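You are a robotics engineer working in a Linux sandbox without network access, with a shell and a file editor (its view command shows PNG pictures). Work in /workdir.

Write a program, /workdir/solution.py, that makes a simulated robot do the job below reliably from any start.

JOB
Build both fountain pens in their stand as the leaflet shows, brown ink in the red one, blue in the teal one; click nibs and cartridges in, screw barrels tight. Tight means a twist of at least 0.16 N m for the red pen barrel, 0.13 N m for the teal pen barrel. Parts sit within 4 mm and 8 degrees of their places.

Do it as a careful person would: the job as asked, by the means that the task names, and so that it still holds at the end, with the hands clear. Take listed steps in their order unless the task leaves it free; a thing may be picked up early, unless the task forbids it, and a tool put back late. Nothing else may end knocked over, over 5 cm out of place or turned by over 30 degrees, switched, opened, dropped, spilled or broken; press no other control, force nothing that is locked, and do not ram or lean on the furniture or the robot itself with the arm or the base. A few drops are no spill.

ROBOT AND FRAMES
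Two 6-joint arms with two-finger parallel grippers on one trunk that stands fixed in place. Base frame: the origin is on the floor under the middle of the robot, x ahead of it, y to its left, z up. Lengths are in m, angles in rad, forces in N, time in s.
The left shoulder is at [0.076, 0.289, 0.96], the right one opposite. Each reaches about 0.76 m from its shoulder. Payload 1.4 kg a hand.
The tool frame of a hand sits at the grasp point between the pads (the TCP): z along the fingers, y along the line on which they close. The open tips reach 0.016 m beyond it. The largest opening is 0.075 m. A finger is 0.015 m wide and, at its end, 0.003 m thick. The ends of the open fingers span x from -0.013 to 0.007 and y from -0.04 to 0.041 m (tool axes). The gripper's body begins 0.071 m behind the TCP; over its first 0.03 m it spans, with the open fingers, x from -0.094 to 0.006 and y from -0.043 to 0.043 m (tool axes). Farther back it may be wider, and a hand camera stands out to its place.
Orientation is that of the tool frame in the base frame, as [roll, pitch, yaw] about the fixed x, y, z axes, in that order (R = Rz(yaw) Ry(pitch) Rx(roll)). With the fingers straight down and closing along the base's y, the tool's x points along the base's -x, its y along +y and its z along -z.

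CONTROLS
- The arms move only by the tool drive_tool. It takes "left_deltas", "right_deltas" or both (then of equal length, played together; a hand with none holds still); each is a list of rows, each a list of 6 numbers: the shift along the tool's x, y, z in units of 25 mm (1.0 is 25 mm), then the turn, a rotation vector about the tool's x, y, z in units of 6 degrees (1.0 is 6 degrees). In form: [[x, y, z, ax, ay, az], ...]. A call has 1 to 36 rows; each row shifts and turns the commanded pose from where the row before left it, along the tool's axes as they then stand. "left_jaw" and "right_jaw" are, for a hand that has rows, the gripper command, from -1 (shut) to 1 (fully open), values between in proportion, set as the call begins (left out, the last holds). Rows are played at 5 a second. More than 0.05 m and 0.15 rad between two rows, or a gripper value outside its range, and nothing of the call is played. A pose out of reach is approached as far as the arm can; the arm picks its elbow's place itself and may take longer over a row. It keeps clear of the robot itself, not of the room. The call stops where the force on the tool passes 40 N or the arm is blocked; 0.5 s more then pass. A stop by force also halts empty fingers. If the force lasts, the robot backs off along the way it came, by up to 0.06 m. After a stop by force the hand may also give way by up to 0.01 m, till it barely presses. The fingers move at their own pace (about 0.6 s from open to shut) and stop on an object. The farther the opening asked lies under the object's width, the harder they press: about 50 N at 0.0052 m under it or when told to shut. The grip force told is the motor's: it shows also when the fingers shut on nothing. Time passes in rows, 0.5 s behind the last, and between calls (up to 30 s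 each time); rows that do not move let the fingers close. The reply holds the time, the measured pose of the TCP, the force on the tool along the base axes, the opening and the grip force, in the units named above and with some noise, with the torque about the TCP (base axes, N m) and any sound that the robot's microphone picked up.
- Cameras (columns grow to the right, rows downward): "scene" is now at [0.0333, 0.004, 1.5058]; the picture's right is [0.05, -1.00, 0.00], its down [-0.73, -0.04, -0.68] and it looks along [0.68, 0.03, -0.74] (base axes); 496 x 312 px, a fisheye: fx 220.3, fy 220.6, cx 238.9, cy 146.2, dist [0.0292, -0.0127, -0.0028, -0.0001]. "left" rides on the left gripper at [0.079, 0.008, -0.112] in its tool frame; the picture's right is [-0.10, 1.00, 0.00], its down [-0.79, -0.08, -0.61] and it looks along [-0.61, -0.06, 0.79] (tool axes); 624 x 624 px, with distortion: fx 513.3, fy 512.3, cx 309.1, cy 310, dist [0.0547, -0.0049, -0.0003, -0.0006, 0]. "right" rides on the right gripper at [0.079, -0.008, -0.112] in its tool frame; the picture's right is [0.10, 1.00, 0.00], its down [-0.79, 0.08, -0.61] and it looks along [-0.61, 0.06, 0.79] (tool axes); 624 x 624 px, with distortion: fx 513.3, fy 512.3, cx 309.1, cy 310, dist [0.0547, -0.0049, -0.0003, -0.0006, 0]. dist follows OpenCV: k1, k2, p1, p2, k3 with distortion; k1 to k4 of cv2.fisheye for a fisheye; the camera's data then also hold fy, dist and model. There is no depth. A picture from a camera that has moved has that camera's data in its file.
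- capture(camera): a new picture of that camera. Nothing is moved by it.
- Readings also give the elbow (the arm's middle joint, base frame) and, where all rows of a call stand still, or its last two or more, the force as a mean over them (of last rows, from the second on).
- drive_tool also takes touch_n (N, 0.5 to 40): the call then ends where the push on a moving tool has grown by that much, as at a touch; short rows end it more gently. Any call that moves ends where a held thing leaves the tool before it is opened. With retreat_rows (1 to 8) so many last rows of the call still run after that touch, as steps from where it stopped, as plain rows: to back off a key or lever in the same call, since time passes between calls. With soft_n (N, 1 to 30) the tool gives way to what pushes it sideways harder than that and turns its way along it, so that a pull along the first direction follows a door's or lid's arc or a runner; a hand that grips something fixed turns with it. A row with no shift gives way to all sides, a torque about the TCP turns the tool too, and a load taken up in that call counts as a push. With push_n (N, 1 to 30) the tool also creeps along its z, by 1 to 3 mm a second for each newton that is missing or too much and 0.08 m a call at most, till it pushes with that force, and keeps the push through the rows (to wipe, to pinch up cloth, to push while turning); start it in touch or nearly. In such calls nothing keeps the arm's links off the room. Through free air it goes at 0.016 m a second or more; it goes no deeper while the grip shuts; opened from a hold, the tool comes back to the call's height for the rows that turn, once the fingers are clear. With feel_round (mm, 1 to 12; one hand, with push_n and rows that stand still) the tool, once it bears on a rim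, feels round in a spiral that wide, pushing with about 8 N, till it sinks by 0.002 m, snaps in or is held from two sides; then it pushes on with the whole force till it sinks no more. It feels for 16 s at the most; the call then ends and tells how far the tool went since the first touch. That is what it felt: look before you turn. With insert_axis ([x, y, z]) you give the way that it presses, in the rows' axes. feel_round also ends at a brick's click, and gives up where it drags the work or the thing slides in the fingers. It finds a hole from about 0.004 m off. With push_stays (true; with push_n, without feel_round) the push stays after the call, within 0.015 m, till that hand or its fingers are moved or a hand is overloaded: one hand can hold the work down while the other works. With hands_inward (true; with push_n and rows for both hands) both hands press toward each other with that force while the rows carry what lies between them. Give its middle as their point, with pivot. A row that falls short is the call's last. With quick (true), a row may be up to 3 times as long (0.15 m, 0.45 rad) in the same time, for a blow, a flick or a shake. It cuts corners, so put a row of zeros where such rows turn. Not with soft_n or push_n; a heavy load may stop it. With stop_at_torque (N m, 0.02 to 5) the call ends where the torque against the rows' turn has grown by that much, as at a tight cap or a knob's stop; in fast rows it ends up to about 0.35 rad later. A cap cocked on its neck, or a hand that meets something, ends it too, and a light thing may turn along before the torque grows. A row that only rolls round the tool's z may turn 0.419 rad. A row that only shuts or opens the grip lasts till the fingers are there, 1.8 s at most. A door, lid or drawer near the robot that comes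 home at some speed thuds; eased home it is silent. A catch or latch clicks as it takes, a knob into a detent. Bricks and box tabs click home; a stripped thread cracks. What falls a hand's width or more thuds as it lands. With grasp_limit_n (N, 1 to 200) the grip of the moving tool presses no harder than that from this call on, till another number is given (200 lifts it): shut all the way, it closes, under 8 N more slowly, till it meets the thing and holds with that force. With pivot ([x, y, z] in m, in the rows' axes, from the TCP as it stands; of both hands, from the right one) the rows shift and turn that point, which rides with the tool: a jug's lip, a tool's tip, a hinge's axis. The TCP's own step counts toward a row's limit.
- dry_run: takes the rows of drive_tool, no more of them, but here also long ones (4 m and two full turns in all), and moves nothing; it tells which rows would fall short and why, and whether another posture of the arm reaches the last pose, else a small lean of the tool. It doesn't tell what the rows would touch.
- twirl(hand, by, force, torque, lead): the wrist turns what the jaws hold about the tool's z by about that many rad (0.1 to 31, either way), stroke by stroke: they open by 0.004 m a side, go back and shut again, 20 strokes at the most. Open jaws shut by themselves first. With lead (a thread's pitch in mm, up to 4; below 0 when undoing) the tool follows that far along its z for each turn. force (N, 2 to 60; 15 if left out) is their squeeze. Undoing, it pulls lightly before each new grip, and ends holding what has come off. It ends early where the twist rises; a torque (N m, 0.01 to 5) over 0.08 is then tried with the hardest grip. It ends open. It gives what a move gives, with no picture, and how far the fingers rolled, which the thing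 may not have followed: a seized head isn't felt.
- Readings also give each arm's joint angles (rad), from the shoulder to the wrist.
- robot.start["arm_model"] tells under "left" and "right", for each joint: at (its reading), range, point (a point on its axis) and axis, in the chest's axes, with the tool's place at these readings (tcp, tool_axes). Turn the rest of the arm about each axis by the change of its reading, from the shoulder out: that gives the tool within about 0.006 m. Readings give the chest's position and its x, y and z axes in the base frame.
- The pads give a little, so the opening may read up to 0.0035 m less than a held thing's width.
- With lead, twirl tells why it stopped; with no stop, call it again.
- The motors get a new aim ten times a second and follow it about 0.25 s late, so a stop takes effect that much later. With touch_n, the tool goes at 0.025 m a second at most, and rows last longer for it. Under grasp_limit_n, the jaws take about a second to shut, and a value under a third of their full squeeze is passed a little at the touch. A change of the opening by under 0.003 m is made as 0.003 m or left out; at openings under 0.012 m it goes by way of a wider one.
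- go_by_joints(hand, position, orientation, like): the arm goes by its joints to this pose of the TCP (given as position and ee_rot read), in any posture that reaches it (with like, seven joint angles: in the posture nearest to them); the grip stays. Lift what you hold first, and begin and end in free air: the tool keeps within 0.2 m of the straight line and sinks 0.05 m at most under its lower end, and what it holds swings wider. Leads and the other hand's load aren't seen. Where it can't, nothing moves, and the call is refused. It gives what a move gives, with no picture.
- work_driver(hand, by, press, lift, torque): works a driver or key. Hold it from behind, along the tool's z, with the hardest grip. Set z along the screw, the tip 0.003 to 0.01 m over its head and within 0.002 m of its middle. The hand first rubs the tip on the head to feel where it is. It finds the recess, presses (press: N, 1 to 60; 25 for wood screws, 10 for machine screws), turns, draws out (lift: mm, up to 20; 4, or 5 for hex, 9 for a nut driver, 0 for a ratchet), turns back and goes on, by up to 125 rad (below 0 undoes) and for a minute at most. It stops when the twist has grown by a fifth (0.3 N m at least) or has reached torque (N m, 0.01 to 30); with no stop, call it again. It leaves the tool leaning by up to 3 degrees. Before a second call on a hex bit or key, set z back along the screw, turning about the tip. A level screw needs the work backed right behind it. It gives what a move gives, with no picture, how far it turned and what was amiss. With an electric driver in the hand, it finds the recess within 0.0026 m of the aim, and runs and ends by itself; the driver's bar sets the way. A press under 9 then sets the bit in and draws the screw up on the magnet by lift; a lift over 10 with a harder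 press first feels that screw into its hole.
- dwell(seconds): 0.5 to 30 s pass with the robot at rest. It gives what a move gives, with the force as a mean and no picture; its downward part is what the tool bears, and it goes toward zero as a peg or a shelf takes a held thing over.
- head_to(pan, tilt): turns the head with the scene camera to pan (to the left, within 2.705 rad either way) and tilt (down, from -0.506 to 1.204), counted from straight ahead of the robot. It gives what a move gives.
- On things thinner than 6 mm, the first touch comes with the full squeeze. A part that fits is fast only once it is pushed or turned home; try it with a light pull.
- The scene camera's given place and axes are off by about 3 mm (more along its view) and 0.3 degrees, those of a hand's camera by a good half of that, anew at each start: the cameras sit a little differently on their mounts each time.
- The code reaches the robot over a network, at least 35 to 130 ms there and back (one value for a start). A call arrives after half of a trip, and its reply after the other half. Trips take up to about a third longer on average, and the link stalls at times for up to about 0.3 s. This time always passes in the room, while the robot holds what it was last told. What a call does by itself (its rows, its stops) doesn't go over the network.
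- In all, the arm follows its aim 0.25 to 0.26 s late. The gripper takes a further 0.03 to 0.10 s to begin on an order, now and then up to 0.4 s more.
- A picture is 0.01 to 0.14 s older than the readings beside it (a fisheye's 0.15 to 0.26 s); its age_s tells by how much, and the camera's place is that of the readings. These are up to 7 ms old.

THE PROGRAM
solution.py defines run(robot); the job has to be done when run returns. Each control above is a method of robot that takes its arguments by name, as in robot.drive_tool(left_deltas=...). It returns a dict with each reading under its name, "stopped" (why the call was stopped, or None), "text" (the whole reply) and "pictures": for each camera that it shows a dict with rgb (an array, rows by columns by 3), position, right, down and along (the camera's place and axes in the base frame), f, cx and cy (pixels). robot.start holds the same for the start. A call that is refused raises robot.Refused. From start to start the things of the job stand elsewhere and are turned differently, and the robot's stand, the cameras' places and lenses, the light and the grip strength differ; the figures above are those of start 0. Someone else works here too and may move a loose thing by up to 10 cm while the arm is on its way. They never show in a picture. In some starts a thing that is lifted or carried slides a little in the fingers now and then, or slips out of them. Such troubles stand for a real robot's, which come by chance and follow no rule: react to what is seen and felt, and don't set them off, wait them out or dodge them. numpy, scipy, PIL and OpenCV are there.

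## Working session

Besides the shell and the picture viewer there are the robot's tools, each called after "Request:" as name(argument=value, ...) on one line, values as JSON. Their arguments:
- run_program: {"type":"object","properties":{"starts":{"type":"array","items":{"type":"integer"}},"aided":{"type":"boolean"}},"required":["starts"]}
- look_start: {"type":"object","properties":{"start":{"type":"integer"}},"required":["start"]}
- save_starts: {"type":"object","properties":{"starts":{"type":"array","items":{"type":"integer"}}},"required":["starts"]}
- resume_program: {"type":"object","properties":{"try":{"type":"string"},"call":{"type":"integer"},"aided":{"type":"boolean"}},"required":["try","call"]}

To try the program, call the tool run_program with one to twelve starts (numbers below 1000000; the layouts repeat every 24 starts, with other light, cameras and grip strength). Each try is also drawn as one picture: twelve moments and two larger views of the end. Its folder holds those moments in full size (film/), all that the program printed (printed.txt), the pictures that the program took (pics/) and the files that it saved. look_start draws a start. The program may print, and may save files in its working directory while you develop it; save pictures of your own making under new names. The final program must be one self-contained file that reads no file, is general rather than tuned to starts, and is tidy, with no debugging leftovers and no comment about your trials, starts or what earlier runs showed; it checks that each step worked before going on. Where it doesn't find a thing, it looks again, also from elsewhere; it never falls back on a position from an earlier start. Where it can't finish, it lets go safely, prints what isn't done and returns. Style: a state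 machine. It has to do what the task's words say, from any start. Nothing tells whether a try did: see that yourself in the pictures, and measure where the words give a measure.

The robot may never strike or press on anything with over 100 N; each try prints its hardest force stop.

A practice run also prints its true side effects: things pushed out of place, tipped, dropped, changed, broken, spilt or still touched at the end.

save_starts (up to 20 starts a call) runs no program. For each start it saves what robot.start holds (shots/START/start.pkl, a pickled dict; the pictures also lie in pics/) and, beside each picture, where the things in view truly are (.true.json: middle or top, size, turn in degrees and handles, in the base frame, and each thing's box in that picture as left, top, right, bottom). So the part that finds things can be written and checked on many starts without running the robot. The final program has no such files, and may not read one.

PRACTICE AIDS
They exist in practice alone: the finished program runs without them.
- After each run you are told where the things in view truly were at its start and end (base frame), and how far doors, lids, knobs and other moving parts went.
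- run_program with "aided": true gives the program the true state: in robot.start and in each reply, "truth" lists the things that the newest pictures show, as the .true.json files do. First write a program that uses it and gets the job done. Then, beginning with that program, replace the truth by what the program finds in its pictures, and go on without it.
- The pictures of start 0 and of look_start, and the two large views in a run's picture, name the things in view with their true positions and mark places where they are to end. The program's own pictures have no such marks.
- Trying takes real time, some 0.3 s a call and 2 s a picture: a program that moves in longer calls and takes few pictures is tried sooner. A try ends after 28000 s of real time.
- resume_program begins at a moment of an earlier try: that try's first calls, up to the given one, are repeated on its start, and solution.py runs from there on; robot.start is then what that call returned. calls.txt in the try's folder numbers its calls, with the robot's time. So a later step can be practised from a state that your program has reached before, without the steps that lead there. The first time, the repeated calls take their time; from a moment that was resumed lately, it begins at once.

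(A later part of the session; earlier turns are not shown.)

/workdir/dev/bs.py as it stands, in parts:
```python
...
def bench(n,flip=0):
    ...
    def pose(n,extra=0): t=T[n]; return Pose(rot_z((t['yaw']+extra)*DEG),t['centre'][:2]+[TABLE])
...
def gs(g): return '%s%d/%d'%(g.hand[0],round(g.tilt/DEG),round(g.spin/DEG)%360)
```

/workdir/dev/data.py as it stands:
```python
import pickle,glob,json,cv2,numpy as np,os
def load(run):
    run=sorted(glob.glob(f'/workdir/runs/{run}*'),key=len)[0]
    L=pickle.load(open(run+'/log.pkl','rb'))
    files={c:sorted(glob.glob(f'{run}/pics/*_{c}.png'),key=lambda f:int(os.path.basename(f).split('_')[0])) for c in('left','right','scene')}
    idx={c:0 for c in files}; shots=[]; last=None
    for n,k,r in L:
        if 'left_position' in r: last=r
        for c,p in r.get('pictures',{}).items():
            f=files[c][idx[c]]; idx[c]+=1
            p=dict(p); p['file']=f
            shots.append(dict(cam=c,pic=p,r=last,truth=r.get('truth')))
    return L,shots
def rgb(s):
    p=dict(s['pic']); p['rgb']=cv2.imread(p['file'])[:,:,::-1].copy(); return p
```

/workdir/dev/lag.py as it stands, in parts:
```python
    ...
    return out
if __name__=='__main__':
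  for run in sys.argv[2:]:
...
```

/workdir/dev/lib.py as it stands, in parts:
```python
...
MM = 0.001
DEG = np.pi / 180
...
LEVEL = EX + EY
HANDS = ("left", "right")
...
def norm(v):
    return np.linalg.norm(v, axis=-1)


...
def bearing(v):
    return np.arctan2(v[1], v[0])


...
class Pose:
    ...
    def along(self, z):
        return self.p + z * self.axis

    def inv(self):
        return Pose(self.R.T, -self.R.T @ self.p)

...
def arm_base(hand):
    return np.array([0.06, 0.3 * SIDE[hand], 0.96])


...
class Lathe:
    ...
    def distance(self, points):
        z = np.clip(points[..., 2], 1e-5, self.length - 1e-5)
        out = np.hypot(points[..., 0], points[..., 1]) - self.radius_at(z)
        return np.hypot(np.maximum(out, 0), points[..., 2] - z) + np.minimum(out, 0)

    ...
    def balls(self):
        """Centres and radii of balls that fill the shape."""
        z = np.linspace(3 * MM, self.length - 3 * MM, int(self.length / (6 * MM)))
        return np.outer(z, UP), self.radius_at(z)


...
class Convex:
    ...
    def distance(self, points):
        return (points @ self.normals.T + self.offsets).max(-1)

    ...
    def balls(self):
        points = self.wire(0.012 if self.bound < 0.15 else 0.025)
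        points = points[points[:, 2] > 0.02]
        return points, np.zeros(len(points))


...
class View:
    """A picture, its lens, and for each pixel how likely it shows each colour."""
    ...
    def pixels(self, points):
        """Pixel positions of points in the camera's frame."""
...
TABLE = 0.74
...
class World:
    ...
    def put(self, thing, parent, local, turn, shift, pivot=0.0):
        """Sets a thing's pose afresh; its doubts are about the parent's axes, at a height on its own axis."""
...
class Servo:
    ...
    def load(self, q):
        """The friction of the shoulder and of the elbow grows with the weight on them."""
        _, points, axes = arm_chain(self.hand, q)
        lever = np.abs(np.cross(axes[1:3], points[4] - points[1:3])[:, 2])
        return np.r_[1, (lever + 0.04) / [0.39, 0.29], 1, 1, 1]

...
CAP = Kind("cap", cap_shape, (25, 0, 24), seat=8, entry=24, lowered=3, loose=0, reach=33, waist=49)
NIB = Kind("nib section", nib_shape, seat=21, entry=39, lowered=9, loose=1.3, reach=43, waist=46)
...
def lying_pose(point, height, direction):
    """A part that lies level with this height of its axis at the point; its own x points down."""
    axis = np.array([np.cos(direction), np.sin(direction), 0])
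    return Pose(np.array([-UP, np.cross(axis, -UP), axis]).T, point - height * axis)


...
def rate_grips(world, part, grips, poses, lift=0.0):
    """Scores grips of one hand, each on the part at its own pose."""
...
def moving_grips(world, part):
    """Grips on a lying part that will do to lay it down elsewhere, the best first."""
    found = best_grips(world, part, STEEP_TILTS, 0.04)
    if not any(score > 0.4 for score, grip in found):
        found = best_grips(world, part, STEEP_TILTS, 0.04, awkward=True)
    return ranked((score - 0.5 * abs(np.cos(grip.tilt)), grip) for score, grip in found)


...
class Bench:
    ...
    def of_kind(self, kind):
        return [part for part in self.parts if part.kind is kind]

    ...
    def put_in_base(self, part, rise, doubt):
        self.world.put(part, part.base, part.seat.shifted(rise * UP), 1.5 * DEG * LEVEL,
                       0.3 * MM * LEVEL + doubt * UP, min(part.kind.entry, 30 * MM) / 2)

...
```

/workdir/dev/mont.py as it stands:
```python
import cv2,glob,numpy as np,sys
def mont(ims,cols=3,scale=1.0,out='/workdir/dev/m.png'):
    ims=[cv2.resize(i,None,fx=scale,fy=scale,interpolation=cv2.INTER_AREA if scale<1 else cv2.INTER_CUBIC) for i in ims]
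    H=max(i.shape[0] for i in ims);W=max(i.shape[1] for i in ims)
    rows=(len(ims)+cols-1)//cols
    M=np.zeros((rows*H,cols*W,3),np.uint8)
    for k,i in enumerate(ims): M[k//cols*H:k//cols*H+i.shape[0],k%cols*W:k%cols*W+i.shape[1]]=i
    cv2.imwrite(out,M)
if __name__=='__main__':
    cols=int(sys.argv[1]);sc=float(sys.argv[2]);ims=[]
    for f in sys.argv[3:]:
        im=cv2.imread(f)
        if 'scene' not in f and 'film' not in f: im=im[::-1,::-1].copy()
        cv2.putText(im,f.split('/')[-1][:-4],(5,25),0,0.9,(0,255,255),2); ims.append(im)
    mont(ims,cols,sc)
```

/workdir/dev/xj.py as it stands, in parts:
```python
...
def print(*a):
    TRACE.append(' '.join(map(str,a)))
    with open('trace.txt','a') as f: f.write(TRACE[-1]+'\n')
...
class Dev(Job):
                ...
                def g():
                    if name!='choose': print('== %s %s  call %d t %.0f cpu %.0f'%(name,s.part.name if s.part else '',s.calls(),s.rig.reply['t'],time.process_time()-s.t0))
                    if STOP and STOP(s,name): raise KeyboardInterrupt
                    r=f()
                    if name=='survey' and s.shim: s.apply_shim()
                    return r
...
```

```bash
cd /workdir/dev; export OMP_NUM_THREADS=1; cat > t18.py <<'E'
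import pickle,glob,numpy as np
n=0
for f in sorted(glob.glob('/workdir/runs/0[23]*/log.pkl')):
    L=pickle.load(open(f,'rb')); 
    if len(L)<200: continue
    n+=1; last={}; out=[]
    for i,(c,k,r) in enumerate(L):
        for t in r.get('truth',[]):
            nm=t['name']; p=np.array(t['centre'])
            if nm=='pen part holder': nm+=str(int(p[1]>0.06))
            if nm in last and not any(x in nm for x in('cap','barrel','ink')):
                q,y,j=last[nm]; d=np.linalg.norm(p-q)
                hands=[np.linalg.norm(np.array(x[2][h+'_position'])-q) for x in L[j:i+1] for h in('left','right') if h+'_position' in x[2]]
                if d>.012 and abs(p[2]-q[2])<.002 and p[2]<.9 and min(hands)>.03 and ('nib' not in nm or p[2]<.75): out.append('%s @%d-%d %s->%s d%.0f turn %.0f near %.0f'%(nm[:12],j,i,(q[:2]*1e3).round(),(p[:2]*1e3).round(),d*1e3,(t['yaw']-y+180)%360-180,min(hands)*1e3))
            last[nm]=(p,t['yaw'],i)
    if out: print(f.split('/')[3],out[:3])
print(n,'runs')
E
python3 t18.py; sed -n 1,60p sim.py | head -30; grep -n "def lying_pose" -A6 src/*.py | cut -c1-160
```

```text
020_start21 ['red nib sect @75-76 [ 424. -118.]->[ 354. -123.] d70 turn -124 near 80']
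021_start2 ['red nib sect @80-81 [383.  62.]->[431.  77.] d50 turn 158 near 70']
029_start7 ['teal nib sec @103-104 [533. 308.]->[522. 238.] d71 turn -86 near 84']
033_start16 ['red nib sect @135-162 [ 641. -152.]->[ 700. -152.] d59 turn 135 near 69']
033_start19 ['red nib sect @204-205 [ 625. -132.]->[ 711. -147.] d87 turn -13 near 60']
24 runs
import pickle,json,glob
from lib import *
np.set_printoptions(precision=3,suppress=True,linewidth=170)
def truth(n):
    T={}
    for f in sorted(glob.glob(f'/workdir/shots/{n}/pics/*.true.json')):
        for t in json.load(open(f))['things']: T[t['name']+(('L' if t['centre'][1]>0.05 else 'R') if 'holder' in t['name'] else '')]=t
    if n<12:
        import d16
        for k,t in d16.get(n)[2].items(): T.setdefault(k,t)
    import os
    if os.path.exists('leaf.pkl'): T.setdefault('pen leaflet',pickle.load(open('leaf.pkl','rb'))[n])
    return T
MOUNTS={h:Pose(np.array([[-.1*SIDE[h],1,0],[-.79,-.08*SIDE[h],-.61],[-.61,-.06*SIDE[h],.79]]).T,[.079,.008*SIDE[h],-.112]) for h in HANDS}
def world(n,home=()):
    T=truth(n); w=World(MOUNTS); P={}
    for h in HANDS: w.joints_read(h,parked(h))
    def pose(n,extra=0): t=T[n]; return Pose(rot_z((t['yaw']+extra)*DEG),t['centre'][:2]+[TABLE])
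    P['stand']=Thing('stand',STAND); w.put(P['stand'],None,pose('pen stand',180),0,0)
    if 'pen leaflet' in T: w.scenery.append((LEAFLET,pose('pen leaflet',90)))
    for c,ink,k in((RED,BLUE,'L'),(TEAL,BROWN,'R')):
        P['nib',c]=Thing('nib',nib_shape(c),c)
        if 'pen part holder'+k not in T: print('no holder',n,k); T['pen part holder'+k]={'centre':[.45,.25 if k=='L' else -.2,0],'yaw':0}
        ho=Thing('holder'+k,HOLDER); w.put(ho,None,pose('pen part holder'+k),0,0); w.put(Thing('peg',PEG),ho,BARREL.slot,0,0); P[ho.name]=ho
        for kk,col,sh,x,z in(('ink',ink,cartridge_shape(ink),-25,34),('cap',c,cap_shape(c),25,24),('barrel',c,barrel_shape(c),75,46)):
            P[kk,col]=Thing(kk,sh,col); w.put(P[kk,col],ho,Pose(p=[x*MM,0,z*MM]),0,0)
    for k,c in home:
        pen={BROWN:RED,BLUE:TEAL}.get(c,c)
        par,p={'cap':(P['stand'],[SOCKET_X[pen],0,8*MM]),'nib':(P['cap',pen],[0,0,21*MM]),'ink':(P['nib',pen],[0,0,.051]),'barrel':(P['nib',pen],[0,0,52*MM])}[k]
        w.put(P[k,c],par,Pose(p=p),0,0)
src/g_find.py:92:def lying_pose(point, height, direction):
src/g_find.py-93-    """A part that lies level with this height of its axis at the point; its own x points down."""
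src/g_find.py-94-    axis = np.array([np.cos(direction), np.sin(direction), 0])
src/g_find.py-95-    return Pose(np.array([-UP, np.cross(axis, -UP), axis]).T, point - height * axis)
src/g_find.py-96-
src/g_find.py-97-
src/g_find.py-98-def likeness(view, eye, shape, poses, lowest=4 * MM):
```

```bash
cd /workdir/dev; export OMP_NUM_THREADS=1; cat > mc.py <<'E'
"""mc.py make | mc.py part nparts [file]: nibs moved at random; which get a grip"""
import os; os.environ['OMP_NUM_THREADS']='1'
from bs import *
import sys,time,pickle,io,contextlib
def setup(n,c,xy=None,yaw=None):
    with contextlib.redirect_stdout(io.StringIO()): w,b,T=bench(n)
    for p in b.of_kind(CAP): b.put_in_base(p,0,0)
    p=b.of_kind(NIB)[c]
    if xy is not None: w.put(p,None,lying_pose(np.r_[xy,TABLE+.0078],.031,yaw),0,0)
    return w,b,p
if __name__=='__main__':
  if sys.argv[1]=='make':
    rng=np.random.default_rng(0); C=[(19,0,(.711,-.147),259*DEG),(16,0,(.7,-.152),116*DEG),(13,0,None,None),(23,0,None,None),(16,0,None,None),(19,0,None,None)]
    for n in range(24):
        for c in(0,1):
            w,b,p=setup(n,c); k=0
            if p.local is None: continue
            mid=w.pose(p).along(.031)[:2]; leaf=w.scenery[0][1].p
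            for _ in range(200):
                a=rng.uniform(0,6.3); xy=mid+rng.uniform(.045,.1)*np.array([np.cos(a),np.sin(a)]); yaw=rng.uniform(0,6.3); P=lying_pose(np.r_[xy,TABLE+.0078],.031,yaw); ce,ra=p.shape.balls()
                so=[(t.shape,w.pose(t)) for t in w.things if t is not p]+w.scenery
                if min((s.distance(q.inv()@(P@ce))-ra).min() for s,q in so)>.012 and abs(xy[1]-leaf[1])<.26 and leaf[0]-.41<xy[0]<leaf[0]+.04:
                    C.append((n,c,xy,yaw)); k+=1
                    if k==3: break
    pickle.dump(C,open('mc.pkl','wb')); print(len(C))
  else:
    C=pickle.load(open(sys.argv[3] if len(sys.argv)>3 else 'mc.pkl','rb'))
    for i,c in list(enumerate(C))[int(sys.argv[1])::int(sys.argv[2])]:
        w,b,p=setup(*c); t=time.time(); g=moving_grips(w,p); P=w.pose(p); m=P.along(.031); r=min(norm((m-arm_base(h))*LEVEL) for h in HANDS)
        so=[(t.name[:4],t.shape,w.pose(t)) for t in w.things if t is not p]+[('leaf',*w.scenery[0])]; ce,ra=p.shape.balls(); d=sorted((round((s.distance(q.inv()@(P@ce))-ra).min()/MM),k) for k,s,q in so if k in('hold','stan','leaf'))[:2]
        print(i,c[0],c[1],(m[:2]/MM).round(),round(bearing(P.axis)/DEG),'r%.0f'%(r/MM),d,'%s sk%d %.2f'%(gs(g[0]),g[0].skew/DEG,rate_grips(w,p,g[:1],[P],.04)[0]+abs(g[0].skew)+.8*abs(np.sin(g[0].spin))+20*abs(g[0].height-p.kind.waist)) if g else 'NONE','%.1fs'%(time.time()-t),flush=True)
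E
python3 mc.py make; time (python3 mc.py 0 2 > /tmp/a & python3 mc.py 1 2 > /tmp/b; wait); cat /tmp/a /tmp/b | sort -n > /tmp/c; wc -l /tmp/c; head -6 /tmp/c; grep -c NONE /tmp/c; tail -n +7 /tmp/c | grep NONE
```

```text
144
144 /tmp/c
0 19 0 [ 711. -147.] -101 r669 [(8, 'leaf'), (145, 'hold')] r70/24 sk0 0.03 0.7s
1 16 0 [ 700. -152.] 116 r657 [(12, 'leaf'), (188, 'hold')] NONE 1.3s
2 13 0 [ 635. -209.] 83 r582 [(9, 'hold'), (22, 'leaf')] NONE 1.5s
3 23 0 [ 503. -199.] 70 r454 [(9, 'leaf'), (32, 'hold')] r-90/180 sk14 0.22 3.3s
4 16 0 [ 641. -152.] -19 r600 [(31, 'leaf'), (118, 'hold')] r100/24 sk-29 0.90 1.6s
5 19 0 [ 625. -132.] -88 r589 [(1, 'leaf'), (61, 'hold')] r80/16 sk0 1.07 0.1s
6
67 10 0 [ 704. -205.] 32 r651 [(16, 'leaf'), (93, 'hold')] NONE 0.8s
86 13 0 [ 718. -249.] -10 r660 [(15, 'leaf'), (68, 'hold')] NONE 0.8s
102 16 0 [ 685. -137.] -153 r646 [(13, 'leaf'), (160, 'hold')] NONE 0.8s
103 16 0 [ 688. -156.] -57 r645 [(21, 'leaf'), (177, 'hold')] NONE 1.9s
real	0m52.942s
user	1m21.565s
sys	0m0.621s
```

```bash
cd /workdir/dev; export OMP_NUM_THREADS=1; grep -n "LEAFLET" src/*.py | cut -c1-220; grep -n "opening_for" src/*.py | cut -c1-150; cat > t19.py <<'E'
from st import *
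import sys
from mont import mont
ims=[]
for run in sys.argv[1:]:
    L,shots=data.load(run); sc=[s for s in shots if s['cam']=='scene'][-2]; im=data.rgb(sc); v=View('scene',im); t={x['name']:x for x in sc['truth']}
    c=np.array(t.get('red nib section',{'centre':[.68,-.15,.748]})['centre']); u=v.pixels((v.given.inv()@c)[None])[0]
    M=np.array([[7,0,250-7*u[0]],[0,7,250-7*u[1]]]); ims.append(cv2.warpAffine(np.clip(v.image[:,:,::-1],0,255).astype(np.uint8),M,(500,500),flags=cv2.INTER_CUBIC))
mont(ims,3,1.0)
E
python3 t19.py 033_start19 033_start16 033_start23
```

```text
src/b2_parts.py:26:LEAFLET = Convex([(x * MM, y * MM, z * MM) for y in (-210, 210)
src/g_find.py:86:LEAFLET_PATTERN = Pattern([on_leaflet((52, 39), (52, 102), (190, 102), (190, 39)),
src/i_bench.py:28:        for shape, pattern, least in ((LEAFLET, LEAFLET_PATTERN, 0.55), (STAND, STAND_PATTERN, 1.0),
src/h_grips.py:65:def opening_for(part):
src/h_grips.py:121:    scores = rate_poses(room, options, opening_for(part), [])
src/j_job.py:439:        self.go(hand, grip.tool(pose, back), grip.tool(pose), alone, gap=gap or opening_for(part) + 8 * MM)
src/j_job.py:452:            rig.slide(hand, grip.tool(world.pose(part), back), gap=gap or opening_for(part))
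```

```bash
cd /workdir/dev; wc -l src/*.py; cat src/h_grips.py
```

```text
   190 src/a_geom.py
   185 src/b1_shapes.py
    71 src/b2_parts.py
   136 src/c_vision.py
   449 src/d_world.py
   287 src/e_rig.py
   192 src/f1_plan.py
    55 src/f2_kinds.py
   144 src/g_find.py
   293 src/h_grips.py
   124 src/i_bench.py
   585 src/j_job.py
  2711 total
# ---------------------------------------------------------------------------------------------
# Grips
# ---------------------------------------------------------------------------------------------

FINGERTIP = mirrored([(7, 0, 16), (7, 2.8, 16), (-5, 0, 16), (-5, 2.8, 16)], 1)


def is_lying(pose):
    return abs(pose.axis[2]) < 0.5


def trued(pose):
    """The same round part with its x down if it lies, or ahead if it stands."""
    across = unit(np.cross(pose.axis, -UP if is_lying(pose) else EX))
    return Pose(np.array([np.cross(across, pose.axis), across, pose.axis]).T, pose.p)


class Grip:
    """The fingers on a part: `tilt` is the angle between them and its axis, `spin` their way round it,
    and the axis passes between the pads at this height of the part, `pad` beyond the TCP.
    A lying part may be taken askew; it then swings into line as the fingers shut."""

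    def __init__(self, hand, tilt, spin, height, pad=0.0, skew=0.0):
        self.hand, self.tilt, self.spin, self.height, self.pad, self.skew = hand, tilt, spin, height, pad, skew
        self.on_part = Pose(rot_x(-skew) @ tool_axes(spin, tilt), height * UP) @ Pose(p=-pad * UP)

    def tool(self, part_pose, back=0.0):
        tool = trued(part_pose) @ self.on_part
        return Pose(tool.R, tool.along(-back))

    def spun(self, spin):
        return Grip(self.hand, self.tilt, spin, self.height, self.pad)

    def raised(self, height):
        return Grip(self.hand, self.tilt, self.spin, self.height + height, self.pad)

    def part_in_tool(self):
        return self.tool(Pose()).inv()


def lying_grip(hand, shape, tilt, lean, height, skew=0.0):
    """A grip whose shut fingertips end just over the table, or None if they would hardly pass the axis."""
    spin = lean + (np.pi if tilt < 0 else 0)
    tool = Grip(hand, tilt, spin, height).tool(lying_pose(np.zeros(3), 0, 0))
    radius = shape.radius_at(np.array([height]))[0]
    tips = FINGERTIP + [0, radius, 0]
    lowest = (tool @ np.vstack([tips, tips * [1, -1, 1]]))[:, 2].min()
    pad = max(2 * MM, (lowest + shape.radius - 0.7 * MM) / tool.axis[2])
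    return Grip(hand, tilt, spin, height, pad, skew) if pad < 15.5 * MM - 0.3 * radius else None


def standing_grip(hand, tilt, spin, reach, pad=10 * MM):
    """A grip whose fingertips come down to this height of the part."""
    lowest = (FINGERTIP[:, 0] * np.sin(tilt) + (FINGERTIP[:, 2] - pad) * np.cos(tilt)).max()
    return Grip(hand, tilt, spin, reach + lowest, pad)


def carrying(held, target, spin):
    """The tool pose that brings a round part, held at this pose in the fingers, to the target."""
    R = tool_axes(0, np.arctan2(-held.axis[0], -held.axis[2]))
    R = trued(target).R @ rot_z(spin) @ rot_between(R @ held.axis, UP) @ R
    return Pose(R, target.p - R @ held.p)


def opening_for(part):
    return 2 * part.shape.radius + (13 if part.parent is None else 16) * MM


def softness(arm, tool):
    """Rates how poorly the tool can press down in this pose, by how far its aim must turn for each newton."""
    J = jacobian(arm.hand, arm.joints_at(tool), tool.p)
    return 150 * max(0, norm(J[3:] @ (J[2] / STIFFNESS)) - 0.013)


SPINS = np.arange(0, 360, 10) * DEG
STANDING_TILTS = np.array([20, 30, 10, 40, 0, 50, 60, -20, -35, -50]) * DEG
PRESSING_TILTS = np.r_[-50, -35, -20, 0:61:5] * DEG
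LYING_TILTS = np.array([55, 60, 65, 70, -55, -60, -65, -70, -75]) * DEG
STEEP_TILTS = np.outer([1, -1], np.arange(50, 131, 10)).ravel() * DEG
LEANS = np.array([0, 8, -8, 16, -16, 24, -24]) * DEG
SKEWS = np.array([0, 15, -15, 30, -30]) * DEG
SEAT_ROOM = 0.02
PRESS_DIP = 0.045
HANDY_SPOT = np.array([0.36, 0, TABLE])


def placing_room(world, hand, part):
    return Room(world, hand, [part, part.cap.base] + world.family(part.cap), without_other_arm=True,
                dip=PRESS_DIP * (part.kind is INK))


def can_place(world, part, tool):
    """Whether the arm still has the room to bring a held part to its seat with this tool pose."""
    room, q = placing_room(world, part.parent, part), world.arms[part.parent].read_joints(tool)
    return joint_margin(q) > 0.04 and room.path_clearance([q], 2 * part.shape.radius)[0] > -MM


def placing_spin(world, hand, part, held):
    """The score and the spin of the best way to bring a part, held at this pose in the fingers, to its seat."""
    if (held.inv() @ (12 * MM * UP))[2] < part.kind.reach - 7 * MM:
        return -np.inf, 0.0
    places = [part.place(world, rise) for rise in (part.kind.lowered, part.kind.entry + SEAT_ROOM)]
    options = [[carrying(held, place, spin) for place in places] for spin in SPINS]
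    options = [tools + [tools[0] @ Pose(p=-0.035 * UP)] for tools in options]
    room = placing_room(world, hand, part)
    scores = rate_poses(room, options, 2 * part.shape.radius + 10 * MM, [(part.shape, held)])
    if part.kind is INK:
        scores -= [0.5 * softness(room.arm, tools[0]) if np.isfinite(score) else 0 for score, tools in zip(scores, options)]
    return scores.max(), SPINS[scores.argmax()]


def rate_grips(world, part, grips, poses, lift=0.0):
    """Scores grips of one hand, each on the part at its own pose."""
    lying = is_lying(poses[0])
    in_base = part.parent is part.base
    touching = [part] if lying else [part, part.parent] + in_base * world.family(part.cap)
    floor = poses[0].along(part.kind.waist)[2] - part.shape.radius if lying else None
    room = Room(world, grips[0].hand, touching, without_other_arm=True, floor=floor, dip=PRESS_DIP * in_base)
    options = [[grip.tool(pose), grip.tool(pose, 0.025), grip.tool(pose, 0.06), grip.tool(pose).shifted(lift * UP)]
               for grip, pose in zip(grips, poses)]
    scores = rate_poses(room, options, opening_for(part), [])
    if in_base:
        scores -= [softness(room.arm, tools[0]) if np.isfinite(score) else 0 for score, tools in zip(scores, options)]
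    return scores - [0.8 * abs(np.sin(grip.spin)) + abs(grip.skew) + 20 * abs(grip.height - part.kind.waist) if lying
                     else 0.4 * abs(grip.tilt - 20 * DEG) for grip in grips]


def grips_for(part, hand, pose, tilt, awkward=False):
    if not is_lying(pose):
        return [standing_grip(hand, tilt, spin, part.kind.reach) for spin in SPINS]
    heights = [part.kind.waist] + awkward * [0.55 * part.shape.length, 0.9 * part.shape.length]
    grips = [lying_grip(hand, part.shape, tilt, *way) for way in itertools.product(LEANS, heights, SKEWS if awkward else [0])]
    return [grip for grip in grips if grip]


def best_grips(world, part, tilts, lift=0.0, awkward=False):
    """For each hand and tilt that will do, the score and the best grip on the part where it is."""
    pose, found = world.pose(part), []
    for hand, tilt in itertools.product(HANDS, tilts):
        grips = grips_for(part, hand, pose, tilt, awkward) if norm(pose.p - arm_base(hand)) < 0.8 else []
        if grips:
            scores = rate_grips(world, part, grips, [pose] * len(grips), lift)
            found.append((scores.max(), grips[scores.argmax()]))
    return [(score, grip) for score, grip in found if np.isfinite(score)]


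def ranked(pairs):
    return [item for score, item in sorted(pairs, key=lambda pair: -pair[0]) if np.isfinite(score)]


def fetching_grips(world, part):
    """Grips on a part with which it can also be put in its place, the best first."""
    tilts = LYING_TILTS if is_lying(world.pose(part)) else STANDING_TILTS
    rated = [((score, placing_spin(world, grip.hand, part, grip.part_in_tool())[0]), grip)
             for score, grip in best_grips(world, part, tilts, lift=0.04)]
    return ranked((sum(scores) + min(scores), grip) for scores, grip in rated)


def moving_grips(world, part):
    """Grips on a lying part that will do to lay it down elsewhere, the best first."""
    found = best_grips(world, part, STEEP_TILTS, 0.04)
    if not any(score > 0.4 for score, grip in found):
        found = best_grips(world, part, STEEP_TILTS, 0.04, awkward=True)
    return ranked((score - 0.5 * abs(np.cos(grip.tilt)), grip) for score, grip in found)


def pressing_grips(world, part):
    """Grips on a part that stands in its base, the best first."""
    return ranked(best_grips(world, part, PRESSING_TILTS))


def grip_on(part):
    """The grip in which a held part is, as it would be if the part lay level on the table."""
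    held = part.local
    height = -held.p[0] / held.axis[0] if abs(held.axis[0]) > 0.2 else part.kind.waist
    tilt = np.arctan2(-held.axis[0], -held.axis[2])
    return Grip(part.parent, tilt, np.pi if tilt < 0 else 0, height, held.along(height)[2])


def unhandiness(points, hand):
    """How far points are from the middle of the work, and beyond where a hand reaches straight down."""
    return norm(points - HANDY_SPOT) + 3 * np.maximum(0, norm((points - arm_base(hand)) * LEVEL) - 0.45)


def laying_poses(world, part, spots):
    """Where to lay a held part down, so that a grip for putting it in is then to be had."""
    poses = [lying_pose(spot + part.shape.radius * UP, part.kind.waist, direction)
             for spot in spots for direction in np.arange(0, 360, 20) * DEG]
    room, (centres, radii) = Room(world, part.parent, without_other_arm=True), part.shape.balls()
    poses = [pose for pose in poses if room.outside((pose @ centres + 0.012 * UP)[None], radii, True)[0] > 0.008]
    if not poses:
        return []
    scores = rate_grips(world, part, [grip_on(part)] * len(poses), poses, 0.04)
    poses, scores = [pose for pose, score in zip(poses, scores) if np.isfinite(score)], scores[np.isfinite(scores)]
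    then = np.full(len(poses), -np.inf)
    for hand, tilt in itertools.product(HANDS, LYING_TILTS if poses else []):
        for after in grips_for(part, hand, poses[0], tilt)[:1]:
            placing = placing_spin(world, hand, part, after.part_in_tool())[0]
            if np.isfinite(placing):
                then = np.maximum(then, placing + rate_grips(world, part, [after] * len(poses), poses))
    return ranked(zip(scores + np.maximum(2 * then, -2) - [norm(pose.p - HANDY_SPOT) for pose in poses], poses))


# Screwing takes both hands, since the pen turns freely in its socket. These are the tilts and the heights
# over the cap's foot of the hand that holds (its pads stay under the barrel) and of the hand that turns.
HOLDS = [(tilt * DEG, height * MM) for tilt in (-65, -55, -45, -36, -28, -20) for height in (57, 47)]
HOLDS += [(tilt * DEG, 51 * MM) for tilt in (60, 64, 67, 69)]
TURNS = list(itertools.product(np.array([-40, 0, 15, 24, 36, 50, 58, 65, 72, 80, 92]) * DEG, (122 * MM, 136 * MM)))
HOLD_PAD = 11 * MM
TURN_PAD = 9 * MM
TURN_GAP = 28 * MM
THREAD = 3 * 2 * np.pi


def hand_points(gap, fine):
    points = [piece.skin(3 * MM) if fine else piece.wire(7 * MM) for piece in FINGERS[1]]
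    finger = np.vstack(points) + gap / 2 * EY
    body = [piece.skin(5 * MM) if fine else piece.wire(12 * MM) for piece in PALM + CAMERA_BODY]
    return np.vstack([finger, finger * [1, -1, 1]] + body)


@functools.cache
def room_between_hands():
    """The room between the hands for each hold, each turning grip and each spin of one against the other."""
    trees = [cKDTree(hand_points(gap, True)) for gap in (15 * MM, TURN_GAP)]
    wires = [hand_points(gap, False) for gap in (TURN_GAP, 15 * MM)]
    table = np.zeros((len(HOLDS), len(TURNS), len(SPINS)))
    for (i, hold), (j, turn), k in itertools.product(enumerate(HOLDS), enumerate(TURNS), range(len(SPINS) // 2 + 1)):
        between = (Grip(None, hold[0], 0, hold[1], HOLD_PAD).part_in_tool()
                   @ Grip(None, turn[0], SPINS[k], turn[1], TURN_PAD).tool(Pose()))
        table[i, j, k] = table[i, j, -k] = min(
            (np.minimum(tree.query(pose @ wire, distance_upper_bound=0.02)[0], 0.02) - 0.03 * norm(wire)).min()
            for tree, wire, pose in zip(trees, wires, (between, between.inv())))
    return table


class Screwing:
    """A grip that holds the cap, one that turns the barrel, the angle of a stroke, and what the strokes have felt."""

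    def __init__(self, hold, turn, angle):
        self.hold, self.turn, self.angle = hold, turn.raised(-NIB.seat - BARREL.seat), angle
        self.squeeze, self.free_twists, self.twists = 28, [], []

    def stroke(self, barrel, end=None):
        """The tool poses of a stroke, in which the barrel may be eased from its pose to another."""
        start, end = (Pose(p=pose.along(self.turn.height) - self.turn.height * UP) for pose in (barrel, end or barrel))
        return [self.turn.spun(self.turn.spin - share * self.angle).tool(start.toward(end, min(1, 2 * share)))
                for share in np.linspace(0, 1, int(self.angle / (6 * DEG)) + 1)]

    def forearms_clear(self, world, pen):
        holder, turner = world.arms[self.hold.hand], world.arms[self.turn.hand]
        holding = holder, holder.joints_at(self.hold.tool(pen))
        turning = [(turner, turner.joints_at(tool)) for tool in self.stroke(pen.shifted((NIB.seat + BARREL.seat) * UP))[::2]]
        return all(room_between(arm_balls(*one), arm_balls(*other, True)) > 0.025
                   for turn in turning for one, other in ((holding, turn), (turn, holding)))

    def felt(self, twist, turned, needed):
        """Notes a stroke's twist. What is read while the thread still runs free is the arms' own friction.
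        If the fingers slip too soon on the seated barrel, they squeeze harder next time."""
        if turned < 0.88 * THREAD:
            self.free_twists.append(twist)
            return
        self.twists.append(twist - np.median(self.free_twists[-9:]))
        if (self.twists[-1] > 0.08 or turned > 1.1 * THREAD) and max(self.twists[-2:]) < 1.5 * needed:
            self.squeeze += 5

    def is_tight(self, needed):
        """Two of the last strokes well over the twist that is needed or, if the fingers give no more, just over."""
        second_best = sorted(([0] * 4 + self.twists)[-4:])[2]
        return second_best > needed * (1.35 if self.squeeze < 60 else 1.0)


def screwing_plans(world, cap):
    """Ways to screw the barrel onto the pen with this cap, the best first."""
    pen = Pose(p=world.pose(cap).p)
    plans = []
    for hand in HANDS:
        holds = [Grip(hand, tilt, spin, height, HOLD_PAD) for tilt, height in HOLDS for spin in SPINS]
        turns = [Grip(OTHER[hand], tilt, spin, height, TURN_PAD) for tilt, height in TURNS for spin in SPINS]
        hold_scores, turn_scores = (
            rate_poses(Room(world, grips[0].hand, world.family(cap), without_other_arm=True),
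                       [[grip.tool(pen), grip.tool(pen, 0.04)] for grip in grips], TURN_GAP, [], need=MM)
            for grips in (holds, turns))
        for i in np.flatnonzero(hold_scores > 0):
            between = np.roll(room_between_hands()[i // len(SPINS)], i % len(SPINS), 1)
            worst = np.minimum(turn_scores.reshape(between.shape), (between - 2 * MM) / (10 * MM))
            worst = np.minimum(worst, min(hold_scores[i], 0.8))
            for steps in range(1, 11):
                worst = np.minimum(worst, np.roll(worst, 1, 1))
                if steps >= 2 and worst.max() > 0:
                    score = worst.max() + 0.1 * hold_scores[i] - 1.6 / steps
                    plans.append((score, Screwing(holds[i], turns[worst.argmax()], steps * SPINS[1])))
    return list(itertools.islice((plan for plan in ranked(plans) if plan.forearms_clear(world, pen)), 20))
```

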